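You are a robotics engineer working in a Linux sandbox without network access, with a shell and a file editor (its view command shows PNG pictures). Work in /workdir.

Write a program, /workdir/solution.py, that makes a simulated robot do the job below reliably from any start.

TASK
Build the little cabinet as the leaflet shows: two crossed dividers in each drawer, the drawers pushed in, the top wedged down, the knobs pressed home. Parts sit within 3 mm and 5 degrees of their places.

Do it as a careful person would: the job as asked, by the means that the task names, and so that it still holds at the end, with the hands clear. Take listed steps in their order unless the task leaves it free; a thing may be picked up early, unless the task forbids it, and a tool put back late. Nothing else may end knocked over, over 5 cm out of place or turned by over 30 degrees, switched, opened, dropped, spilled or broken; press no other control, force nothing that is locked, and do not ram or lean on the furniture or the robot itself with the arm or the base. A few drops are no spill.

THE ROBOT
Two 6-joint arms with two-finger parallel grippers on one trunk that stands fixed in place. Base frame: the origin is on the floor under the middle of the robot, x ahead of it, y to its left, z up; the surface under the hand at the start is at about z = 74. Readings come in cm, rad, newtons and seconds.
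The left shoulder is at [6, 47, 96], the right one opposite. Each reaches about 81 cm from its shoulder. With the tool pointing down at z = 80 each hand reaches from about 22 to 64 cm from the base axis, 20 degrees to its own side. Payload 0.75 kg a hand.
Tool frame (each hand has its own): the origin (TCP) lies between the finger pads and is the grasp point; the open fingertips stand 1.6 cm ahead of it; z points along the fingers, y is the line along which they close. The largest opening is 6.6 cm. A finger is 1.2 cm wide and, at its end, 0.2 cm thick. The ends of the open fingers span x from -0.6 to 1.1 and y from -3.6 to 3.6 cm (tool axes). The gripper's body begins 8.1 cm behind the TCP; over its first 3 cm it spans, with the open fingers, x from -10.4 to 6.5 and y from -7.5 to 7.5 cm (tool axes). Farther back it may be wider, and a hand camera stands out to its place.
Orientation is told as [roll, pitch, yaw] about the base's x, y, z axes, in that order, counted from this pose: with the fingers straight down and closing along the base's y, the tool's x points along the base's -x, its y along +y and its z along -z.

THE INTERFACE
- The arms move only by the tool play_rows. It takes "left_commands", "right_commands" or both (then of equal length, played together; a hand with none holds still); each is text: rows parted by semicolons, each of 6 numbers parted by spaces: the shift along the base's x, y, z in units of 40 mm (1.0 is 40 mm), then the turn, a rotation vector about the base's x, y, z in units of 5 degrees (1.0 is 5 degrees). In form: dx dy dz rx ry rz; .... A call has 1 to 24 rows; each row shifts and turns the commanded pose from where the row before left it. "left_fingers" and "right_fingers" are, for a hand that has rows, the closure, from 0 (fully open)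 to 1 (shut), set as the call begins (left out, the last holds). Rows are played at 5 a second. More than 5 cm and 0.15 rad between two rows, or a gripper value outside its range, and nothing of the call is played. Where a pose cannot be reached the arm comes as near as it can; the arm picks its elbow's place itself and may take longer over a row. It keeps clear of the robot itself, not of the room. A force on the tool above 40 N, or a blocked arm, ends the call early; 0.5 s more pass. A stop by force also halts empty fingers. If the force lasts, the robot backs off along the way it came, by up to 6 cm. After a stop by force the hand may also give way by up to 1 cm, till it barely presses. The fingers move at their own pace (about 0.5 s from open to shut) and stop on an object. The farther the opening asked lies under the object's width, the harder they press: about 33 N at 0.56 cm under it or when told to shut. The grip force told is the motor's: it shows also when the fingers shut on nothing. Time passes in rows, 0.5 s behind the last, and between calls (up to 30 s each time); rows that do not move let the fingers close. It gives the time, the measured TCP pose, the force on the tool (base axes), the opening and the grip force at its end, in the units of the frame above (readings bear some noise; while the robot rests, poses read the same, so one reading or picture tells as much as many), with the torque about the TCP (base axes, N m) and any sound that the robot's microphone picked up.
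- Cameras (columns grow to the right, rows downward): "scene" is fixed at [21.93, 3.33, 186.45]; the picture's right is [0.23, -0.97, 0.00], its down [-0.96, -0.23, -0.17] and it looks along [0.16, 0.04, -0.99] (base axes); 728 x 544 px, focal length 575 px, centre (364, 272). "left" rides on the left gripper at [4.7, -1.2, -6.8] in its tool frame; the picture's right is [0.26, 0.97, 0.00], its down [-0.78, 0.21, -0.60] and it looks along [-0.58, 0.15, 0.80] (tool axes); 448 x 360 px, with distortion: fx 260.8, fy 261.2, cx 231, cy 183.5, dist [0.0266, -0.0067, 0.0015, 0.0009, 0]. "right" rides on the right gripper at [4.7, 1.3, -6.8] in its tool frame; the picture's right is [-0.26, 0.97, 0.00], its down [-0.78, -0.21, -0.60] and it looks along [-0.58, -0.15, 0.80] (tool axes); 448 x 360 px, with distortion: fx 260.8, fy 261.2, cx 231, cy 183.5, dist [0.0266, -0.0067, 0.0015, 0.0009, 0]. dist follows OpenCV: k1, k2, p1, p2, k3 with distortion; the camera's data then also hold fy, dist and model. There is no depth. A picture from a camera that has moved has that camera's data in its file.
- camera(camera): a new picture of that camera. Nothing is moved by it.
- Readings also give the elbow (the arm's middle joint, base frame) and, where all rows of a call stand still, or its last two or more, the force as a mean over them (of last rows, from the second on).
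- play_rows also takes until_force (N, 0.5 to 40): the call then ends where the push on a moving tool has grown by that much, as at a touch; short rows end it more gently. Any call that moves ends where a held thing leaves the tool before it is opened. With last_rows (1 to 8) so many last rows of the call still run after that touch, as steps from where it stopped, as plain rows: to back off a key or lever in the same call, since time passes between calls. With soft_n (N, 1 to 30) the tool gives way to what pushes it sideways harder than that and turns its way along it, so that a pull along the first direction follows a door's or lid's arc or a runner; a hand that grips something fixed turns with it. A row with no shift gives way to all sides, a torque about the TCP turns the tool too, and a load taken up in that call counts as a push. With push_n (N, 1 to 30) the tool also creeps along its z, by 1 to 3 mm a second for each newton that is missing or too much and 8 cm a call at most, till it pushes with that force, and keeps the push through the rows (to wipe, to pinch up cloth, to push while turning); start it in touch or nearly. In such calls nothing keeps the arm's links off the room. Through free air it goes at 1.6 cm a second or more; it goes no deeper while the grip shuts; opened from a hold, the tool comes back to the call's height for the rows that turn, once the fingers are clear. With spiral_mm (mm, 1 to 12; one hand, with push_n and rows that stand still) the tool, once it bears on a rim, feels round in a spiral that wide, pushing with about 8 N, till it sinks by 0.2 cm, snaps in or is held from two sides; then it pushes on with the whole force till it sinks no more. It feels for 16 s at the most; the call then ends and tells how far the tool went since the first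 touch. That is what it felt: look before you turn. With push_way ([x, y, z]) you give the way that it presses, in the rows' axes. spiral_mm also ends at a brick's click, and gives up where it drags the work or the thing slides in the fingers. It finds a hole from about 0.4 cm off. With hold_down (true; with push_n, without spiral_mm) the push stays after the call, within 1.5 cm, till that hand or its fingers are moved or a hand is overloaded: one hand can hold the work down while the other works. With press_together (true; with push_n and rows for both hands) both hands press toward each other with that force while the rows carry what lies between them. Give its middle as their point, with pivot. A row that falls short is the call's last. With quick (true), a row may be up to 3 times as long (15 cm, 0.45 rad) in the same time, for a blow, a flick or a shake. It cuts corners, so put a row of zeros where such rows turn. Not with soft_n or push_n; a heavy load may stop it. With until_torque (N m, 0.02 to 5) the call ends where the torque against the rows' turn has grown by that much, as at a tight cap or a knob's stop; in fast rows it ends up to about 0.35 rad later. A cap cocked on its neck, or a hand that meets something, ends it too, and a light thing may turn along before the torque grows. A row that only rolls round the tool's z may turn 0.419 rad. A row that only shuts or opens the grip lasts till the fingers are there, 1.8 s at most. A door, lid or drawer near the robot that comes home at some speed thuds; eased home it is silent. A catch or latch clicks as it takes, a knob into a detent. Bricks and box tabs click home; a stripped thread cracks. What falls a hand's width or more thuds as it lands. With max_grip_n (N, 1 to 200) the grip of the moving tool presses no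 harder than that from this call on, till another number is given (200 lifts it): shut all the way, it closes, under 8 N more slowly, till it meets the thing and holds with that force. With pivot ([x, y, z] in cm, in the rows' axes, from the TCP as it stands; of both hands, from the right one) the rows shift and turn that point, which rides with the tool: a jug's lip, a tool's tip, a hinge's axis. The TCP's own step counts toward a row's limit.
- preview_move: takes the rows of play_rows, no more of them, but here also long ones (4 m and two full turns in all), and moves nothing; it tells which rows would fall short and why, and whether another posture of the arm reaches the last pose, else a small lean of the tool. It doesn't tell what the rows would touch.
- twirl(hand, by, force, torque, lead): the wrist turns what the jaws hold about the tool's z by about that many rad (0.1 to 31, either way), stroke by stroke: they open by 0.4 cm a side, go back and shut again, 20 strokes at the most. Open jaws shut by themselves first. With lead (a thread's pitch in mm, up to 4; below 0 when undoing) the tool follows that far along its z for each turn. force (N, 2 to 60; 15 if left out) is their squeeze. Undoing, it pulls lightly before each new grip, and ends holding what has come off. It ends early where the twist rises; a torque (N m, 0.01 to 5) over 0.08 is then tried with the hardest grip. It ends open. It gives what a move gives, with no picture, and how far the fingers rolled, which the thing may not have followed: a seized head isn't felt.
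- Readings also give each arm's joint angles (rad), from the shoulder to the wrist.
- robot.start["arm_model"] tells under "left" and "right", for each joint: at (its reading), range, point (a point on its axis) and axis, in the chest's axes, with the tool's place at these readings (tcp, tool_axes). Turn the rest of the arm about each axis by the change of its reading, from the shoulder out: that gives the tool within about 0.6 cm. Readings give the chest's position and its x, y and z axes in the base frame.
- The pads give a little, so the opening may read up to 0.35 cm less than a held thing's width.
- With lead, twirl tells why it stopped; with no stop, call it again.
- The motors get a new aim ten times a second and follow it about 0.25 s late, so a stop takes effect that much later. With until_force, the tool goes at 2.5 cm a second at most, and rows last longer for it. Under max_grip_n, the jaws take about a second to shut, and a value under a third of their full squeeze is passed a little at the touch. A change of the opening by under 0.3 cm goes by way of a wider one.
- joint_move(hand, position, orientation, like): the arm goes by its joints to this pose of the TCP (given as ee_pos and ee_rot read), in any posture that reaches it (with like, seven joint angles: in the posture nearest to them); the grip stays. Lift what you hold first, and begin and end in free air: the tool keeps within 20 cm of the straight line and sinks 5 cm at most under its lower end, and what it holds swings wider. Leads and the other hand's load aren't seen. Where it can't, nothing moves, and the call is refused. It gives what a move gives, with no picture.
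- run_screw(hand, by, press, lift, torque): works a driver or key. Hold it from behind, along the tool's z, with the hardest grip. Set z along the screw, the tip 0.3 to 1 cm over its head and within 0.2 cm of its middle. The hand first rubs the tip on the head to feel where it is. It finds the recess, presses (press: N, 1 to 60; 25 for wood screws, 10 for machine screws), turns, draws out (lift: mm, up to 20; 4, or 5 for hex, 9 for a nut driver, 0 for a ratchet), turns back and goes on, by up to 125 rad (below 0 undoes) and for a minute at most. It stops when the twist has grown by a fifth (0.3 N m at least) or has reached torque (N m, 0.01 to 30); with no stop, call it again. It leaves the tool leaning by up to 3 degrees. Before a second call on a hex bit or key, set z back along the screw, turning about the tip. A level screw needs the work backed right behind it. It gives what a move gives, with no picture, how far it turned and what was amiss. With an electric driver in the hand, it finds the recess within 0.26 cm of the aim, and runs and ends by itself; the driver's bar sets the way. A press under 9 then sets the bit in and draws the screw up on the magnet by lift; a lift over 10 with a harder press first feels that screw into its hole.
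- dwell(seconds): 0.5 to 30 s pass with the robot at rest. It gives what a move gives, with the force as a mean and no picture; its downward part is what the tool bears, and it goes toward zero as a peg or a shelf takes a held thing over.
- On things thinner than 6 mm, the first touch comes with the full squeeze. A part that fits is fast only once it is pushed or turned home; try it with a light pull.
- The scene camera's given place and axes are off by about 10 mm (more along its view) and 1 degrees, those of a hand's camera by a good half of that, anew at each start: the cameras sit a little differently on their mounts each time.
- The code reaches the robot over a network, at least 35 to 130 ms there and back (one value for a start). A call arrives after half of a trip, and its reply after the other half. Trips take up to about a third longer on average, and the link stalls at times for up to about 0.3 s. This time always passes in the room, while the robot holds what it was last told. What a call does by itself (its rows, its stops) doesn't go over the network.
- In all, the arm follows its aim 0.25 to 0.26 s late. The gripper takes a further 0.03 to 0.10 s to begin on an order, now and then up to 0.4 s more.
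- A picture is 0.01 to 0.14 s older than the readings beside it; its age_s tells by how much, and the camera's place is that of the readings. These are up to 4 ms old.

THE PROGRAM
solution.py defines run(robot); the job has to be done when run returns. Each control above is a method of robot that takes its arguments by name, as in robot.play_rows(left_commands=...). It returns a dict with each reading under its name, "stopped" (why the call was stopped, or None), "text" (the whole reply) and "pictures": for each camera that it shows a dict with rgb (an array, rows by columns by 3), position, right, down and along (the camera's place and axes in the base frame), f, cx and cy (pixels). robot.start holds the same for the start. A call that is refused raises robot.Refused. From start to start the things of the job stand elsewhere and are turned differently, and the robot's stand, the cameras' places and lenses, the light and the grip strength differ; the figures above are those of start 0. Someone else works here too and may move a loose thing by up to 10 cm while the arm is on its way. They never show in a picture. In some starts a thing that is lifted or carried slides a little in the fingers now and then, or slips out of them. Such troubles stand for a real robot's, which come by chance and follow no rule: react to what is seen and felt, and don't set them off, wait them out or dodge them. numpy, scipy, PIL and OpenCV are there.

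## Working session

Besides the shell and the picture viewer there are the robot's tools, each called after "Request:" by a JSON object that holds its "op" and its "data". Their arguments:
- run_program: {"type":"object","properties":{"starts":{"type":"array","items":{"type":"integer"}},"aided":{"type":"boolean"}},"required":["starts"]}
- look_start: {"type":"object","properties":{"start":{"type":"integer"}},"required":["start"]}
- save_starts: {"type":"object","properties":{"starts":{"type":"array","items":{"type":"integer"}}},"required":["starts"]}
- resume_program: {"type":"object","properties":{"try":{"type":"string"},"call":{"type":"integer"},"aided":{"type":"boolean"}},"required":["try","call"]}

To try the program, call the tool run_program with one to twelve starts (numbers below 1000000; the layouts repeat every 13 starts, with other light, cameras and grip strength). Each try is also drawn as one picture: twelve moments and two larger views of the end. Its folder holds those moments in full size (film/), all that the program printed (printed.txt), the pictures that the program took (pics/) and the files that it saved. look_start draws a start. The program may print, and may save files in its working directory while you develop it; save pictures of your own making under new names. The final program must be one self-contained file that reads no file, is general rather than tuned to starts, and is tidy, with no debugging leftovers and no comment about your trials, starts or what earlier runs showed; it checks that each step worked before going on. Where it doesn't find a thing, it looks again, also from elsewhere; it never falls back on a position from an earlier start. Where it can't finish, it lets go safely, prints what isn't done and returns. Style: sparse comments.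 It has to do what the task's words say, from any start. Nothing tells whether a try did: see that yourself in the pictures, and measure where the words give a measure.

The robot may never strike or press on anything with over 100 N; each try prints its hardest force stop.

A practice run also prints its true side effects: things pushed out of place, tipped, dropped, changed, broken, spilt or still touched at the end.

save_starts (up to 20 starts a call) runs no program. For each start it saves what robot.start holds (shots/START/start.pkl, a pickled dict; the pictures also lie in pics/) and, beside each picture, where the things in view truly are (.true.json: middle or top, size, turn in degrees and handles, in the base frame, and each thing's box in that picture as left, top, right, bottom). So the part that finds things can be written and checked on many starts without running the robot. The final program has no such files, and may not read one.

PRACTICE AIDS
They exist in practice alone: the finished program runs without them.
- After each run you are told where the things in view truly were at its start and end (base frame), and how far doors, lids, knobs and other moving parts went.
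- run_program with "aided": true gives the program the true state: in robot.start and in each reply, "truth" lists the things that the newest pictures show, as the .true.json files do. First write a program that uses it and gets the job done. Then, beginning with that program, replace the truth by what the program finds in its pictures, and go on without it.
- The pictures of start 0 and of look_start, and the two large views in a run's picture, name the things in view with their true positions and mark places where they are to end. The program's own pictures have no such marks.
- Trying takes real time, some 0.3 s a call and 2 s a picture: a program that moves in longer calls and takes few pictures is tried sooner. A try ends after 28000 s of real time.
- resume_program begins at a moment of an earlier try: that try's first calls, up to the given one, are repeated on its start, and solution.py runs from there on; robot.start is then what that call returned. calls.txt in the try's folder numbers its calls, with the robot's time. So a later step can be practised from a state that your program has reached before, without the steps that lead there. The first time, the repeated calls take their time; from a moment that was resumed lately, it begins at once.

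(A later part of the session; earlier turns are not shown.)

```bash
cd /workdir; cat src/a_geom.py src/d_parts.py src/f_find.py
```

```text
import collections
import contextlib
import functools
import itertools
import math

import cv2
import numpy as np
from scipy.sparse.csgraph import dijkstra
from scipy.spatial import ConvexHull
from scipy.spatial.transform import Rotation

# Lengths are in cm and angles in rad. A pose is a 4 x 4 matrix.

EX, EY, EZ = np.eye(3)
DEG = math.pi / 180
TOOL_DOWN = np.diag([-1.0, 1.0, -1.0])


def vec(*values):
    return np.array(values, float)


def unit(v):
    return v / np.linalg.norm(v)


def norm(v):
    return float(np.linalg.norm(v))


def wrap(angle, period=2 * math.pi):
    return (angle + period / 2) % period - period / 2


def rot(rotvec):
    return cv2.Rodrigues(np.asarray(rotvec, float).reshape(3, 1))[0]


def skew(v):
    return np.cross(np.eye(3), v)


def rotvec(R):
    w = 0.5 * vec(R[2, 1] - R[1, 2], R[0, 2] - R[2, 0], R[1, 0] - R[0, 1])
    sin, cos = norm(w), 0.5 * (np.trace(R) - 1)
    if sin < 1e-7:
        return w if cos > 0 else cv2.Rodrigues(np.ascontiguousarray(R))[0].ravel()
    return w * math.atan2(sin, cos) / sin


def pose(p=(0, 0, 0), R=None):
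    T = np.eye(4)
    T[:3, 3] = p
    if R is not None:
        T[:3, :3] = R
    return T


def flat(x, y, z, yaw=0.0):
    return pose((x, y, z), rot(EZ * yaw))


def inv(T):
    return pose(-T[:3, :3].T @ T[:3, 3], T[:3, :3].T)


def apply(T, points):
    return np.asarray(points, float) @ T[:3, :3].T + T[:3, 3]


def yaw_of(T):
    return math.atan2(T[1, 0], T[0, 0])


def levelling(T):
    """The turn that points straight up whichever axis of a pose is most nearly upright, seen from the pose."""
    axis = np.abs(T[2, :3]).argmax()
    return math.pi / 2 * np.array([[EY, -EY], [-EX, EX], [2 * EX, 0 * EX]])[axis, int(T[2, axis] > 0)]


def tilt_of(T):
    return math.acos(np.clip(T[2, 2], -1, 1))


def moved(T, shift=(0, 0, 0), turn=(0, 0, 0), about=None):
    """T turned about a point (its origin if none is given) and shifted, in base axes."""
    R = rot(turn)
    c = T[:3, 3] if about is None else np.asarray(about, float)
    return pose(c + R @ (T[:3, 3] - c) + shift, R @ T[:3, :3])


def backed(T, distance):
    return T @ pose(-distance * EZ)


def between(A, B):
    """Shift and turn, in base axes, that lead from A to B."""
    return B[:3, 3] - A[:3, 3], rotvec(B[:3, :3] @ A[:3, :3].T)


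def blend(A, B, share):
    shift, turn = between(A, B)
    return moved(A, shift * share, turn * share)


def from_rpy(rpy):
    return rot(EZ * rpy[2]) @ rot(EY * rpy[1]) @ rot(EX * rpy[0]) @ TOOL_DOWN


def to_rpy(R):
    M = R @ TOOL_DOWN
    return [math.atan2(M[2, 1], M[2, 2]), -math.asin(np.clip(M[2, 0], -1, 1)), math.atan2(M[1, 0], M[0, 0])]


def tool_axes(heading, lean=0.0, roll=0.0):
    """Fingers down, then leant so that they point along the heading, then rolled about themselves."""
    return rot(EZ * heading) @ rot(-EY * lean) @ TOOL_DOWN @ rot(EZ * roll)
# The kit. Every part's axes are those of the finished cabinet: x from front to back, y to the left, z up.

TABLE = 74.0
FOOT_HEIGHT, SIDE_Y, SIDE_HEIGHT, TENON_DEPTH, TENON_TOP = 2.2, 7.2, 13.0, 1.5, 16.6
RUNNER_TOPS = (0.0, 4.6, 9.2)
GROOVE_X = 4.7
TOP_THICKNESS = 1.2
PEG_LENGTH, KNOB_HEIGHT, HOLE_HEIGHT = 1.05, 1.95, 2.0
KNOB_HEAD = -KNOB_HEIGHT * EX
DRAWER_HALF, DRAWER_HEIGHT, DRAWER_FLOOR, CROSSING_X = 4.85, 3.6, 0.55, 0.35


def mirrored(xs, ys, zs):
    return [(xs, ys, zs), (xs, (-ys[1], -ys[0]), zs)]


def peg_hole(middle, u, v, count=16):
    turn = np.arange(count + 1) * 2 * math.pi / count
    rim, out = middle + 0.44 * (np.outer(np.cos(turn), u) + np.outer(np.sin(turn), v)), np.cross(u, v)
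    return [(a, b, out, out, True) for a, b in zip(rim, rim[1:])]


def side_shape(sign):
    """The left (+1) or right (-1) side, about the middle of the shoulder that stands on the foot."""
    def inward(a, b):
        return -sign * a, -sign * b
    board = (-0.6, 0.6)
    return Shape([((-5.6, 5.6), board, (0, SIDE_HEIGHT)), ((-3, 3), board, (-TENON_DEPTH, 0)),
                  ((-2, 2), board, (0, TENON_TOP))]
                 + [((-5.4, 4.3), inward(0.6, 1.3), (z - 0.8, z)) for z in RUNNER_TOPS[1:]],
                 [((4.32, 5.06), inward(0.1, 1), (-1, 14)), ((-0.67, 0.67), (-1, 1), (14.1, 15.38))], bevel=0.012)


def drawer_shape():
    inside = (DRAWER_FLOOR, 4)
    return Shape([((-DRAWER_HALF, DRAWER_HALF), (-6.5, 6.5), (0, DRAWER_HEIGHT))],
                 [((-3.25, 3.95), (-5.6, 5.6), inside), ((-0.02, 0.72), (-5.9, 5.9), inside),
                  ((-3.55, 4.25), (-0.37, 0.37), inside)],
                 lines=peg_hole(vec(-DRAWER_HALF, 0, HOLE_HEIGHT), EZ, EY), bevel=0.012)


def finger_shape(sign):
    """One finger, about the place of its tip when the jaws are shut."""
    def at(x, y, z):
        return vec(x, sign * (y + 0.102 * (1.47 - z) + 0.016 * (x - 0.3)), z)
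    inner = vec(0, -sign, -0.05)
    lines = [(at(-0.144, 0, 1.47), at(0.837, 0, 1.47), inner, inner, True),
             (at(-0.144, 0, 1.47), at(-2.253, 0, -4.5), inner, inner, True),
             (at(0.216, 0, -0.312), at(-1.1, 0, -4), inner, inner, True),
             (at(0.216, 0, -0.312), at(0.921, 0, -4), inner, inner, True),
             (at(0.834, 0.178, 1.47), at(1.54, 1.3, -2), EX, EX, True)]
    tip = [at(x, y, 1.47) for x in (-0.144, 0.837) for y in (0, 0.178)]
    waist = [at(x, y, -2.4) for x in (-1.51, 1.62) for y in (0, 1.42)]
    root = [at(x, y, -7.6) for x in (-3.3, 2.3) for y in (0, 2.3)]
    return Shape(lines=lines, pieces=[tip + waist, waist + root])


FOOT = Shape([((-6.1, 6.1), (-9.8, 9.8), (-FOOT_HEIGHT, 0))], mirrored((-3.07, 3.07), (6.53, 7.87), (-1.7, 1)))
SIDES = {sign: side_shape(sign) for sign in (1, -1)}
BACK = Shape([((-0.3, 0.3), (-7, 7), (0, 12.9))], bevel=0.015)
TOP = Shape([((-6.1, 6.1), (-9.8, 9.8), (0, TOP_THICKNESS)), ((-0.8, 0.8), (-3.6, 3.6), (0, 4))],
            mirrored((-2.09, 2.09), (6.52, 7.88), (-1, 2)) + [((-1, 1), (-2.4, 2.4), (TOP_THICKNESS, 2.8))])
DRAWER = drawer_shape()
LONG_DIVIDER = Shape([((-0.3, 0.3), (-5.83, 5.83), (0, 3))], [((-1, 1), (-0.37, 0.37), (1.45, 4))], bevel=0.018)
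SHORT_DIVIDER = Shape([((-0.3, 0.3), (-3.83, 3.83), (0, 3))], [((-1, 1), (-0.37, 0.37), (-1, 1.55))], bevel=0.018)
DIVIDERS = (LONG_DIVIDER, SHORT_DIVIDER)
SLOTS = [(pose((4.5 * k - 11.22, 0, 0.6)), DIVIDERS[k % 2]) for k in range(6)]
PANEL_RACK = Shape([((-8, 8), (-8, 8), (0, 2.2))])
DIVIDER_RACK = Shape([((-13, 13), (-6.75, 6.75), (0, 1.6))])
KNOB_BLOCK = Shape([((-6.5, 6.5), (-2, 2), (0, 1.6))],
                   lines=[line for x in (-4.5, 0, 4.5) for line in peg_hole(vec(x, 0, 1.6), EX, EY)])
WEDGE = convex_shape([(x, y, z) for x, z in ((-2.3, 0), (-2.3, 1.29), (2.17, 0.85), (2.3, 0.72), (2.3, 0))
                      for y in (-0.6, 0.6)])
KNOB = turned_shape([(-KNOB_HEIGHT, 0), (-1.88, 0.6), (-1.68, 1.08), (-0.85, 1.1), (-0.55, 0.62), (-0.3, 0.62), (-0.12, 0.72),
                     (0, 0.72), (0, 0.385), (0.93, 0.385), (PEG_LENGTH, 0.28), (PEG_LENGTH, 0)])
FINGERS = {sign: finger_shape(sign) for sign in (1, -1)}
PALM = Shape(pieces=[box_corners((-3.3, 1.9), (-7.5, 7.5), (-10.5, -7.6)), box_corners((-3.6, 1.6), (-3, 3), (-22, -10)),
                     box_corners((-10.4, -3), (-2.4, 2.4), (-15.5, -8.1)), box_corners((1.9, 6.5), (-2.6, 2.6), (-10, -6.4))])
LIMB = Shape([((-3, 3), (-3.5, 3.5), (-2, 32))])
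STAND = Shape([((-20, 18), (-70, 70), (60, 83.5)), ((-30, -14), (-70, 70), (60, 150))]
              + mirrored((-4, 16.5), (36.5, 57.5), (60, 86)) + mirrored((-1, 13), (40, 54), (60, 100)))


def resting(shape, turn=(0, 0, 0)):
    """The pose in which a shape, so turned, rests on the table with its middle over the origin."""
    R = rot(turn)
    return pose(-(R @ shape.middle) * (1, 1, 0) + EZ * (TABLE - (shape.corners @ R[2]).min()), R)
CELL = 0.25
FIELD_X, FIELD_Y = np.arange(8, 92, CELL), np.arange(-68, 72, CELL)
FIELD = np.stack(np.meshgrid(FIELD_X, FIELD_Y, indexing="ij"), -1)
RIM = 44


def from_above(view, z):
    """The picture redrawn on the field's grid at one height, and where it has anything to show."""
    local = apply(inv(view.frame.T), np.dstack([FIELD, np.full(FIELD.shape[:2], z)]))
    pixels = view.lens(local).astype(np.float32)
    shown = (local[..., 2] > 1) & np.all((pixels > 2) & (pixels < view.size - 3), -1)
    return cv2.remap(view.image, pixels[..., 0], pixels[..., 1], cv2.INTER_LINEAR,
                     borderMode=cv2.BORDER_REPLICATE), shown


def cells_of(points):
    return (np.asarray(points)[..., :2] - FIELD[0, 0]) / CELL


def paint(mask, points):
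    hull = cv2.convexHull(np.round(cells_of(points)[:, ::-1].clip(-2000, 2000)).astype(np.int32))
    cv2.fillConvexPoly(mask, hull, 1)


def covered(view, things, z):
    """The cells at one height that the things hide from the view."""
    mask, eye = np.zeros(FIELD.shape[:2], np.uint8), view.frame.place
    for thing in things:
        for piece in thing.shape.pieces:
            rays = apply(thing.T, piece) - eye
            paint(mask, eye + rays * ((z - eye[2]) / np.minimum(rays[:, 2], -0.5))[:, None])
    return mask


def disc(radius):
    size = 2 * round(radius / CELL) + 1
    return cv2.getStructuringElement(cv2.MORPH_ELLIPSE, (size, size))


def peaks(score, count, apart):
    score = score.astype(np.float32)
    for _ in range(count):
        i, j = np.unravel_index(score.argmax(), score.shape)
        yield i, j, float(score[i, j])
        cv2.circle(score, (int(j), int(i)), int(apart), -1e9, -1)


def spaced(ends, count):
    """Points spaced evenly along edges, with the direction and the index of the edge at each."""
    lengths = np.linalg.norm(ends[:, 1] - ends[:, 0], axis=1)
    marks = (np.arange(count) + 0.5) * lengths.sum() / count
    which = np.searchsorted(np.cumsum(lengths), marks)
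    ways = (ends[:, 1] - ends[:, 0])[which] / lengths[which, None]
    return ends[which, 1] - ways * (np.cumsum(lengths)[which] - marks)[:, None], ways, which


def level_edges(members):
    """Samples of the upper, level edges of an assembly, and their directions, by height."""
    points, ways, _ = spaced(np.concatenate([apply(m.T, m.shape.ends[m.shape.convex & np.any(
        m.shape.normals @ m.T[2, :3] > 0.9, 1)]) for m in members]), 90)
    levels = np.round(points[:, 2] * 2)
    return {points[levels == z, 2].mean(): (points[levels == z, :2], ways[levels == z, :2])
            for z in np.unique(levels) if np.sum(levels == z) > 5}


def flat_places(view, members, yaws, count, known=()):
    """Shifts and turns on the table under which an assembly, posed about the origin, matches the picture best."""
    rows, columns = (n - 2 * RIM for n in FIELD.shape[:2])
    sums = np.zeros((len(yaws), (rows + 1) // 2, (columns + 1) // 2), np.uint16)
    for level, (points, ways) in level_edges(members).items():
        maps = widened(edge_maps(from_above(view, level)[0]), 2)
        maps[:, cv2.dilate(covered(view, list(known) + view.blockers, level), disc(0.5)) > 0] = 60
        for total, yaw in zip(sums, yaws):
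            R = rot(EZ * yaw)[:2, :2]
            cells = np.round(points @ R.T / CELL).astype(int).clip(-RIM, RIM) + RIM
            for (i, j), k in zip(cells, direction_index(*(ways @ R.T).T)):
                total += maps[k, i:i + rows:2, j:j + columns:2]
    return [flat(*FIELD[RIM + 2 * i, RIM + 2 * j], 0, yaws[sums[:, i, j].argmax()])
            for i, j, _ in peaks(sums.max(0), count, 5)]


def height_map(things):
    heights = np.full(FIELD.shape[:2], TABLE)
    for thing in things:
        for piece in thing.shape.pieces:
            mask, corners = np.zeros(heights.shape, np.uint8), apply(thing.T, piece)
            paint(mask, corners)
            heights = np.maximum(heights, mask * corners[:, 2].max())
    return heights


def landings(shape, point, heights, rng, count=20000):
    """Random turns and places with which a shape may have come to rest, level or leaning, about a point."""
    odds = np.repeat(1 / (shape.high - shape.low), 2)
    faces = Rotation.from_rotvec(math.pi / 2 * np.array([EY, -EY, EX, -EX, 0 * EX, 2 * EX]))
    tilts = rng.normal(0, 0.5, (count, 3)) * (rng.uniform(size=(count, 3)) < (0.3, 0.3, 0))
    turns = (Rotation.from_rotvec(np.outer(rng.uniform(0, 2 * math.pi, count), EZ)) * Rotation.from_rotvec(tilts)
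             * faces[rng.choice(6, count, p=odds / odds.sum())]).as_matrix()
    places = (point + rng.normal(0, 1.5 + 0.35 * shape.radius, (count, 3)) - turns @ shape.middle) * (1, 1, 0)
    skin = shape.skin(0.4 * shape.radius) @ turns.transpose(0, 2, 1) + places[:, None]
    i, j = np.moveaxis(np.round(cells_of(skin)).astype(int).clip(0, np.array(heights.shape) - 1), -1, 0)
    solid = rng.uniform(0, 3, (count, 1)).clip(0, 1)
    return turns, places + np.outer((TABLE + solid * (heights[i, j] - TABLE) - skin[..., 2]).max(1), EZ)


def unexplained(view, things):
    """The view's edge maps without the edges of the things."""
    maps, known = np.array(edge_maps(view.image)), Outline(view, things, things, step=1.5)
    for (u, v), k in zip(known.pixels.astype(int), direction_index(known.along[:, 1], known.along[:, 0])):
        maps[np.arange(k - 1, k + 2) % DIRECTIONS, v - 2:v + 4, u - 2:u + 4] = 0
    return maps


def evidence(view, maps, shape, turns, places):
    """How well the shape's edges meet those of the maps, at each of many poses."""
    points, ways, which = spaced(shape.ends[shape.convex], 48)
    normals, back = shape.normals[shape.convex][which], inv(view.frame.T)
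    eyes = np.einsum("nji,nj->ni", turns, view.frame.place - places)
    facing = np.any(np.einsum("mkj,nj->nmk", normals, eyes) > np.einsum("mkj,mj->mk", normals, points), 2)
    axes = (back[:3, :3] @ turns).transpose(0, 2, 1)
    local = points @ axes + apply(back, places)[:, None]
    pixels = view.lens(local)
    along = view.lens(local + 0.1 * ways @ axes) - pixels
    u, v = np.moveaxis((pixels + 0.5).clip(0, view.size - 1).astype(int), -1, 0)
    facing &= np.all((pixels > 0) & (pixels < view.size), 2)
    return np.sum(facing * (maps[direction_index(along[..., 1], along[..., 0]), v, u] - 80.0), 1)


def fallen_poses(views, shape, point, things, rng, count=14):
    """The likeliest poses of a shape that has fallen among the things about a point."""
    heights, edges = height_map(things), [unexplained(view, things) for view in views]
    flocks = (landings(shape, point, heights, rng) for _ in range(12))
    for blur, keep in ((0.5, 400), (0.4, 200), (0.3, 100), (0.2, 50), (0.15, count)):
        maps = [widened(own, max(1, round(blur * view.focal[0] / norm(point - view.frame.place))))
                for view, own in zip(views, edges)]
        merits, turns, places = map(np.concatenate, zip(*[
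            (sum(evidence(view, own, shape, *flock) for view, own in zip(views, maps)), *flock) for flock in flocks]))
        order, leaders = np.argsort(-merits)[:5000], []
        corners = shape.corners[[0, 3, 5, -1]] @ turns[order].transpose(0, 2, 1) + places[order, None]
        while len(order) and len(leaders) < keep:
            leaders.append(order[0])
            apart = np.abs(corners - corners[0]).max((1, 2)) > 0.8
            order, corners = order[apart], corners[apart]
        noise = rng.normal(0, 0.6 * blur, (2, 40 * len(leaders), 3)) * (np.arange(40 * len(leaders)) % 40 > 0)[:, None]
        parents = np.repeat(leaders, 40)
        children = Rotation.from_rotvec(noise[0] / (0.5 * shape.radius)).as_matrix() @ turns[parents]
        flocks = [(children, places[parents] + noise[1] + (turns[parents] - children) @ shape.middle)]
    return [pose(places[k], turns[k]) for k in leaders]


def unlike_table(image, free):
    """How much redder each cell is than the table, and how bright it is beside the table round it."""
    red, green = image[..., 0], image[..., 1]
    hue = cv2.GaussianBlur((red - green) / (red + green + 8), (0, 0), 0.6)
    middle = free & (np.abs(FIELD[..., 0] - 52) < 22) & (np.abs(FIELD[..., 1] - 5) < 48)
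    off = hue - np.percentile(hue[middle if middle.sum() > 500 else free], 35)
    table = (free & (off < 0.03)).astype(np.float32)
    around = cv2.blur(green * table, (41, 41)) + 0.01 * np.median(green[table > 0])
    return off, green * (cv2.blur(table, (41, 41)) + 0.01) / around


def largest(mask):
    count, labels, stats, _ = cv2.connectedComponentsWithStats(mask.astype(np.uint8))
    return labels == (1 + stats[1:, cv2.CC_STAT_AREA].argmax() if count > 1 else 1)


def table_and_leaflet(view, things):
    """The cells of the table that things can lie on, and a prism round the leaflet."""
    image, shown = from_above(view, TABLE)
    taken = cv2.dilate(covered(view, things, TABLE), disc(1)) > 0
    free = shown & ~taken & (cv2.dilate(covered(view, view.blockers, TABLE), disc(3)) == 0)
    off, _ = unlike_table(image, free)
    plain = cv2.morphologyEx((free & (off < 0.035)).astype(np.uint8), cv2.MORPH_OPEN, disc(0.75))
    table, leaflet = np.zeros_like(plain), np.zeros_like(plain)
    paint(table, FIELD[largest(cv2.morphologyEx(plain | taken, cv2.MORPH_CLOSE, disc(1.5)))])
    other = table & free & (plain == 0) & (FIELD[..., 0] > 58)
    outline = FIELD[largest(cv2.morphologyEx(other, cv2.MORPH_OPEN, disc(2.5)))]
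    if len(outline) < 1500:
        return table > 0, None
    corners = cv2.approxPolyDP(cv2.convexHull(outline.astype(np.float32)), 1.2, True)[:, 0]
    paint(leaflet, corners)
    return (table > 0) & (cv2.dilate(leaflet, disc(1.5)) == 0), Shape(
        pieces=[[(x + 0.25 * rise, y, TABLE + rise) for x, y in corners for rise in (0, 30)]])


def dark_spots(view, things, table):
    """Small dark parts on the table, the plainest first: the place of each, and its yaw if it is long."""
    level, half = TABLE + 1.3, 14
    image, shown = from_above(view, level)
    hidden = cv2.morphologyEx(cv2.dilate(covered(view, things, level), disc(0.25)), cv2.MORPH_CLOSE, disc(1))
    hidden |= cv2.dilate(covered(view, view.blockers, level), disc(2))
    free = shown & (cv2.erode(table.astype(np.uint8), disc(1)) > 0) & (hidden == 0)
    if free.sum() < 500:
        return []
    off, light = unlike_table(image, free)
    dark = np.pad(np.clip((off - 0.02) / 0.04, 0, 1) * np.clip((0.8 - light) / 0.2, 0, 1) * free, 3 * half)
    grid = np.mgrid[-half:half + 1, -half:half + 1] * CELL
    yaws, edges = [None], [np.hypot(*grid) - 1.05]
    for yaw in np.arange(12) * math.pi / 12:
        along, across = np.tensordot(rot(EZ * yaw)[:2, :2].T, grid, 1)
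        yaws.append(yaw), edges.append(np.maximum(np.abs(along) - 2.2, np.abs(across) - 0.6))
    kernels = [((e < 0) / np.sum(e < 0) - 0.7 * (np.abs(e - 0.9) < 0.35) / np.sum(np.abs(e - 0.9) < 0.35))
               .astype(np.float32) for e in edges]
    dark, spots = dark.astype(np.float32), []
    for i, j, _ in peaks(cv2.blur(dark, (5, 5)), 16, 6):
        window = dark[max(i - 2 * half, 0):i + 2 * half + 1, max(j - 2 * half, 0):j + 2 * half + 1]
        scores = np.array([cv2.matchTemplate(window, kernel, cv2.TM_CCORR) for kernel in kernels])
        k, di, dj = np.unravel_index(scores.argmax(), scores.shape)
        if scores.max() > 0.3:
            window[di:di + 2 * half + 1, dj:dj + 2 * half + 1] *= edges[k] > 0.45
            spots.append((scores.max(), FIELD[0, 0] + CELL * vec(i + di - 4 * half, j + dj - 4 * half), yaws[k]))
    return [(place, yaw) for _, place, yaw in sorted(spots, key=lambda spot: -spot[0])]
```

```bash
cd /workdir; cat src/i_survey.py; cat src/h_bench.py | head -150
```

```text
NAMES = {FOOT: "foot", TOP: "top", DRAWER: "drawer", SIDES[1]: "left side", SIDES[-1]: "right side", BACK: "back",
         LONG_DIVIDER: "long divider", SHORT_DIVIDER: "short divider", WEDGE: "wedge", KNOB: "knob",
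         PANEL_RACK: "panel rack", DIVIDER_RACK: "divider rack", KNOB_BLOCK: "block"}
QUARTER = math.pi / 2
# The ways in which the small parts lie, the usual one first.
RESTS = {WEDGE: [resting(WEDGE, turn) for turn in (np.zeros(3), EX * QUARTER, -EX * QUARTER,
                                                   rotvec(rot(EY * 0.098) @ rot(EX * math.pi)))],
         KNOB: [resting(KNOB, EY * turn) for turn in (QUARTER, 0.385, -QUARTER)]}


def part(shape, local=None, parent=None):
    return Frame(resting(shape) if local is None else local, parent, shape, NAMES[shape])


def panel_rack():
    rack = part(PANEL_RACK)
    return [rack, part(SIDES[1], pose((0, 6, 2.2)), rack), part(SIDES[-1], pose((0, -1.02, 2.2)), rack),
            part(BACK, moved(flat(0, -6.02, 0.55, -QUARTER), turn=0.037 * EX), rack)]


def divider_rack():
    rack = part(DIVIDER_RACK)
    return [rack] + [part(shape, slot, rack) for slot, shape in SLOTS]


def middle_of(thing):
    return apply(thing.T, thing.shape.middle)


class Survey(Bench):
    """Finds the parts and learns the errors of the cameras and the arms."""

    def all_of(self, *shapes):
        return [thing for thing in self.things if thing.shape in shapes]

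    def the(self, shape):
        return self.all_of(shape)[0]

    def find_mounts(self):
        for arm in self.arms:
            view = View(self.robot.start["pictures"][arm.side], arm.camera)
            Fit([view], arm.fingers, arm.fingers, [arm.camera], spread((0.5, 0.5, 0.9), 0.007), 3).search(4, 4000)

    def spot(self, view, members, yaws, besides=(), count=4):
        """Puts an assembly where the scene picture shows it; tells how well it matches there."""
        root, results = members[0], []
        root.local = rest = resting(root.shape)
        known = [thing for thing in self.things if thing not in members] + list(besides)
        for T in flat_places(view, members, np.array(yaws) * DEG, count, known):
            root.local = T @ rest
            fit = Fit([view], members, members + known, [root], lying(root.T, 0.6, 0.06), 3).refine((4, 3, 2))
            results.append((fit.score, fit.overall(), root.local))
        _, match, root.local = max(results, key=lambda result: result[0])
        return match

    def spot_plates(self, view):
        """The top and the foot have one outline, so both ways of telling them apart are tried."""
        results = []
        for shapes in ((TOP, FOOT), (FOOT, TOP)):
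            first, second = plates = [part(shape) for shape in shapes]
            matches = [self.spot(view, [first], range(0, 180, 5)), self.spot(view, [second], range(0, 180, 5), [first])]
            results.append(list(zip(plates, matches)))
        return max(results, key=lambda result: sum(match for _, match in result))

    def find_large_parts(self, view):
        def keep(members, match):
            if match < 0.55:
                raise Trouble(f"the {members[0].name} is not to be seen")
            self.add(members[0], lying(members[0].T, 6, 0.2, 0.02, 0.002))
            for member in members[1:]:
                self.add(member, spread(0.07, (0.015, 0.03 if member.shape is BACK else 0.01, 0.01)))
        self.things.clear()
        for members in ([part(DRAWER)] for _ in range(3)):
            keep(members, self.spot(view, members, range(0, 360, 5)))
        for plate, match in self.spot_plates(view):
            keep([plate], match)
        for members in (panel_rack(), divider_rack(), [part(KNOB_BLOCK)]):
            keep(members, self.spot(view, members, range(-20, 21, 5)))
        self.learn([view], near=True)

    def find_again(self, view, root, match):
        """Searches a scene picture for a better place of a large part; tells how well it then matches."""
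        members, before = [root] + [thing for thing in self.things if thing.parent and thing.root is root], root.local
        found = self.spot(view, members, yaw_of(before) / DEG + np.arange(-45, 46, 5))
        if found < max(0.65, match + 0.08) or norm(root.place - before[:3, 3]) > 20:
            root.local = before
            return match
        self.belief.reset(root, lying(root.T, 0.3, 0.03, 0.02, 0.002))
        self.learn([view], near=True)
        return found

    def astray(self, matches, limit):
        """The large parts on the table that do not match the pictures."""
        return [thing for thing, share in matches.items() if share < limit and thing.parent is None and thing.shape not in RESTS]

    def check_scene(self):
        """Looks at the whole table and finds anew what has been moved; tells whether all was found."""
        matches = self.look(None)
        return all([self.find_again(self.views[0], thing, matches[thing]) > 0.55 for thing in self.astray(matches, 0.7)])

    def map_table(self, view):
        self.table, leaflet = table_and_leaflet(view, self.things)
        self.fixtures[1:] = [Frame(np.eye(4), None, leaflet)] if leaflet else []

    def candidates(self, view):
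        """What may be a wedge or a knob in the view, the plainest first."""
        return [part(shape, flat(*place, 0, yaw or 0) @ RESTS[shape][0])
                for place, yaw in dark_spots(view, self.things, self.table) for shape in [KNOB if yaw is None else WEDGE]]

    def note_small_parts(self, view):
        self.spots = self.candidates(view)[:5 - len(self.all_of(WEDGE, KNOB))]

    def recognise(self, view, place):
        """The small part that a close view shows about a place, or None."""
        fits = []
        for shape, rests in RESTS.items():
            for k, rest in enumerate(rests):
                for yaw in range(0, 360, 360 if shape is KNOB and k != 1 else 30):
                    thing = part(shape, flat(*place[:2], 0, yaw * DEG) @ rest)
                    fit = Fit([view], [thing], self.things + [thing], [thing], lying(thing.T, 0.6, 0.15), 2.5)
                    for twist in fit.guesses(1, 600):
                        fit.step_by(twist)
                        fits.append((fit.refine((4, 2)), 1.0 if k else 1.08))
        fits.sort(key=lambda entry: -entry[0].score * entry[1])
        fits = [(fit.search(2, 600), odds) for fit, odds in fits[:6]]
        if fits:
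            best = max(fits, key=lambda entry: entry[0].score * entry[1])[0]
            if best.overall() > 0.55:
                return best.shown[0]
        return None

    def identify(self, spot):
        """Looks at a spot closely; gives the part that lies there, or None."""
        point, thing = middle_of(spot), None
        for arm in sorted(self.arms, key=lambda arm: norm(point - SHOULDER[arm.side])):
            across = spot.T[:3, 1] * (spot.shape is WEDGE)
            if arm.held is None and self.observe(arm, [spot], point, 15, lambda along: abs(along @ across) - 4 * abs(along[2] + 0.75)):
                self.look(arm)
                thing = self.recognise(self.views[0], point)
                if thing:
                    self.add(thing, lying(thing.T, 0.3, 0.05, 0.02, 0.002))
                    self.learn(self.views, near=True)
                    break
        self.spots.remove(spot)
        return thing

    def find_fallen(self, thing, point):
        """Searches about a point for a large part that has fallen, and may lie in any way."""
        arm = min(self.arms, key=lambda arm: (arm.held is not None, norm(point - SHOULDER[arm.side])))
        self.look(None)
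        views, side = self.views, self.rng.normal(size=3)
        views[0].blockers = [Frame(part.T, None, part.shape) for part in views[0].blockers]
        if self.observe(arm, [], point, 14 + 1.6 * thing.shape.radius, lambda along: along @ side - 5 * abs(along[2] + 0.85)):
            self.look(arm)
            views += self.views
        known, results = [other for other in self.things if other.root is not thing], []
        members, before = [other for other in self.things if other.root is thing], thing.local
        for thing.local in fallen_poses(views, thing.shape, point, known, self.rng):
            fit = Fit(views, members, self.things, [thing], spread(0.2, 0.06), 4).refine((4, 3, 2))
            results.append((fit.score, fit.overall(), thing.local))
        _, match, local = max(results, key=lambda result: result[0])
        thing.local = local if match > 0.6 else before
        if match <= 0.6:
            raise Trouble(f"the fallen {thing.name} is not to be seen")
        self.belief.reset(thing, spread(0.2, 0.04))
        self.learn(views, near=True)

    def overviews(self):
        """Views of the table: from the scene camera, then from the hands."""
        for arm in self.arms:
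            self.park(arm)
        self.check_scene()
        yield self.views[0]
        for x, y in itertools.product((35, 58), (-38, -14, 10, 34)):
            arm = self.left if y > 0 else self.right
            if self.observe(arm, [], vec(x, y, TABLE), 32, lambda along: -4 * along[2]):
                self.look(arm)
                yield self.views[0]

    def find_small_part(self, shape):
        """Searches the table till a loose wedge or knob is known."""
        views = self.overviews()
        while all(thing.parent for thing in self.all_of(shape)):
            if self.spots:
                self.identify(min(self.spots, key=lambda spot: spot.shape is not shape))
            elif view := next(views, None):
                self.note_small_parts(view)
            else:
                raise Trouble(f"no {NAMES[shape]} is to be seen")

    def vantages(self, arm, point, distance):
        """Postures from which the hand's camera looks at the point, and the camera's pose at each."""
        for heading, lean, roll in itertools.product(range(0, 360, 30), (0, 22, 44, 66), (0, 60, 180, 300)):
            if lean or not roll:
                T = pose(R=tool_axes(heading * DEG, lean * DEG, roll * DEG))
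                camera = T @ arm.camera.local
                T[:3, 3] = point - distance * camera[:3, 2] - camera[:3, 3]
                q = arm.solve(T) if camera[2, 2] < -0.15 else None
                if q is not None:
                    yield q, T @ arm.camera.local

    def observe(self, arm, subjects, point, distance=17.0, liking=lambda along: 0.0):
        """Brings a hand's camera to where it sees most of the subjects' edges near the point."""
        near = [t for t in self.obstacles([arm.tool]) + self.other(arm).body
                if norm(middle_of(t) - point) < distance + t.shape.radius + 5]
        options = [(0.5 * strain(q[None]) + 0.02 * rows_between(arm.q, q) - liking(camera[:3, 2]) + extra, q, camera[:3, 3])
                   for scale, extra in ((1, 0), (1.4, 0.5), (2, 1.5)) for q, camera in self.vantages(arm, point, scale * distance)]
        rated = []
        for cost, q, eye in sorted(options, key=lambda option: option[0]):
            if len(rated) < 14 and self.clearance(arm, [q], None if arm.held else OPEN, self.cargo(arm))[0] > 1.5:
                for subject in subjects:
                    points = apply(subject.T, subject.shape.samples(apply(inv(subject.T), eye), 0.04)[0])
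                    points = points[np.linalg.norm(points - point, axis=1) < 0.55 * distance]
                    for thing in near:
                        points = points[~thing.shape.hides(apply(inv(thing.T), eye), apply(inv(thing.T), points))]
                    cost -= math.log(len(points) + 1) / len(subjects)
                rated.append((cost, q))
        for _, q in sorted(rated, key=lambda option: option[0])[:3]:
            path = self.route(arm, q, None if arm.held else OPEN)
            if path:
                self.run_along(arm, path, None if arm.held else OPEN)
                return True
        return False

    def find_arm_errors(self):
        """Looks at the parts from several sides with each hand."""
        foot, top, rack, dividers = map(self.the, (FOOT, TOP, PANEL_RACK, DIVIDER_RACK))
        drawers = sorted(self.all_of(DRAWER), key=lambda drawer: drawer.place[0])
        tours = {self.right: ((top, 20, 60), (foot, 80, 45), (rack, -20, 45), (top, 120, 70), (rack, 40, 70)),
                 self.left: ((drawers[1], -20, 60), (foot, -80, 45), (dividers, 20, 45), (drawers[0], -120, 70),
                             (drawers[2], -40, 70))}
        for arm, tour in tours.items():
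            good = 0
            for thing, heading, dip in tour:
                wanted = rot(EZ * heading * DEG) @ rot(EY * dip * DEG) @ EX
                if self.observe(arm, [thing], thing.place + EZ * (8 if thing is rack else 1), 27 if good < 2 else 22,
                                lambda along: 6 * along @ wanted):
                    good += self.look(arm).get(thing, 0) > 0.5
            self.park(arm)
            if good < 3:
                raise Trouble(f"the {arm.side} hand's camera does not find the parts")
PARKED = {"left": pose((27, 56, 107), TOOL_DOWN), "right": pose((28, -52, 107), TOOL_DOWN)}
FAR = 3.0


class Trouble(Exception):
    """A step did not work; the job looks again and tries anew."""


def least_gap(cloud, radii, things, floor=True):
    """For each set of points, its least distance from the things and the table, up to FAR."""
    gaps = np.minimum((cloud[..., 2] - radii).min(1) - TABLE, FAR) if floor else np.full(len(cloud), FAR)
    low, high = (cloud - radii[:, None]).min(1) - FAR, (cloud + radii[:, None]).max(1) + FAR
    for thing in things:
        T, shape = thing.T, thing.shape
        middle, half = apply(T, shape.middle), np.abs(T[:3, :3]) @ (shape.high - shape.middle)
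        sets = np.nonzero(np.all((low < middle + half) & (high > middle - half), 1))[0]
        if len(sets):
            local = apply(inv(T), cloud[sets])
            beyond = np.abs(local - shape.middle) - (shape.high - shape.middle)
            apart = np.maximum(np.maximum(beyond[..., 0], beyond[..., 1]), beyond[..., 2])
            near = apart - radii < gaps[sets, None]
            if near.any():
                apart[near] = np.maximum(apart[near], shape.distance(local[near]))
            gaps[sets] = np.minimum(gaps[sets], (apart - radii).min(1))
    return gaps


def shortest_path(ends, batches, cost, passable):
    """Nodes that lead from one end to the other, with more batches of them taken as needed; None if none do."""
    nodes, known = list(ends), {}
    for batch in batches:
        nodes += batch
        costs = np.array([[cost(a, b) for b in nodes] for a in nodes])
        for _ in range(100):
            for (i, j), free in known.items():
                if not free:
                    costs[i, j] = costs[j, i] = 0
            before = dijkstra(costs, indices=1, return_predecessors=True)[1]
            if before[0] < 0:
                break
            path = [0]
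            while path[-1] != 1:
                path.append(before[path[-1]])
            for i, j in zip(path, path[1:]):
                if (i, j) not in known:
                    known[i, j] = passable(nodes[i], nodes[j])
                if not known[i, j]:
                    break
            else:
                return [nodes[i] for i in path]
    return None


def rows_between(a, b):
    """About how many rows a straight run of the joints takes."""
    d = b - a
    return max(math.hypot(55 * d[0], 45 * d[1] + 25 * d[2], 22 * d[2], 12 * d[3], 15 * d[4]) / 4.5,
               math.hypot(abs(d[0]) * 0.5 + abs(d[5]) + 0.7 * abs(d[3]), d[1] + d[2] + d[4]) / 0.15)


def eased(count):
    share = np.arange(1, count + 1) / count
    return 0.2 * share + 0.8 * share ** 2 * (3 - 2 * share)


def lying(T, shift, turn, rise=0.0, tilt=0.0):
    """Covariance, in a thing's own axes, of shifts and turns on the table."""
    return spread_about(pose(R=T[:3, :3].T), (shift, shift, rise), (tilt, tilt, turn))


class Bench:
    """The robot, what it believes about the table, and the means to look and to move."""

    def __init__(self, robot):
        self.robot = robot
        self.left, self.right = self.arms = [Arm("left"), Arm("right")]
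        self.belief = Belief(self.arms)
        self.things, self.spots, self.fixtures, self.table = [], [], [Frame(np.eye(4), None, STAND)], None
        self.scene_camera = Frame(given_pose(robot.start["pictures"]["scene"]))
        self.belief.reset(self.scene_camera, spread((0.8, 0.8, 1.3), 0.015))
        self.rng, self.snaps, self.fast, self.fallen = np.random.default_rng(0), 0, set(), {}
        self.take(robot.start)

    def take(self, reply):
        for arm in self.arms:
            arm.read(reply)
        self.snaps += "snap" in reply["text"]
        return reply

    def other(self, arm):
        return self.right if arm is self.left else self.left

    def add(self, thing, covariance):
        self.things.append(thing)
        self.belief.reset(thing, covariance)

    # Looking

    def view(self, arm=None):
        name = "scene" if arm is None else arm.side
        picture = self.robot.camera(camera=name)["pictures"][name]
        if arm is None:
            return View(picture, self.scene_camera, self.left.body + self.right.body)
        arm.read_picture(picture)
        self.belief.loosen(arm, ARM_DRIFT)
        return View(picture, arm.camera, arm.fingers + self.other(arm).body)

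    def fit(self, views, skip=(), near=False):
        """The best match of all things in view, not yet believed."""
        shown = [thing for thing in self.things if not any(thing.rides_on(frame) for frame in skip)]
        counts = sum(np.bincount(Outline(view, shown, self.things, step=8).owner, minlength=len(shown))
                     for view in views)
        shown = [thing for thing, count in zip(shown, counts) if count > 3]
        free = self.belief.movers([view.frame for view in views] + shown)
        fit = Fit(views, shown, self.things, free, self.belief.prior(free)[1])
        doubt = 0 if near else fit.doubt()
        if not shown:
            return fit
        if doubt > 6:
            return fit.search(6, 8000)
        return fit.search(2, 1500) if doubt > 1.8 else fit.refine((4, 3, 2))

    def learn(self, views, near=False):
        """Updates the belief from the views; tells how well each thing in them matched."""
        for thing in self.things:
            if thing.parent is None:
                self.belief.loosen(thing, lying(thing.T, 0.006, 0.0006))
        fit = self.fit(views, near=near)
        matches = fit.matches()
        poor = [thing for thing, share in matches.items() if share < (0.4 if thing.parent else 0.52)]
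        if poor:
            fit.restore()
            fit = self.fit(views, poor, near)
        if fit.overall() > 0.5:
            self.belief.absorb(fit)
            return matches
        fit.restore()
        return dict.fromkeys(matches, 0.0)

    def look(self, *arms):
        self.views = [self.view(arm) for arm in arms]
        return self.learn(self.views)

    # Keeping clear

    def cargo(self, arm):
        back = inv(arm.tool.T)
        return [(thing.shape, back @ thing.T) for thing in self.things if thing.rides_on(arm.tool)]

    def obstacles(self, skip=()):
```

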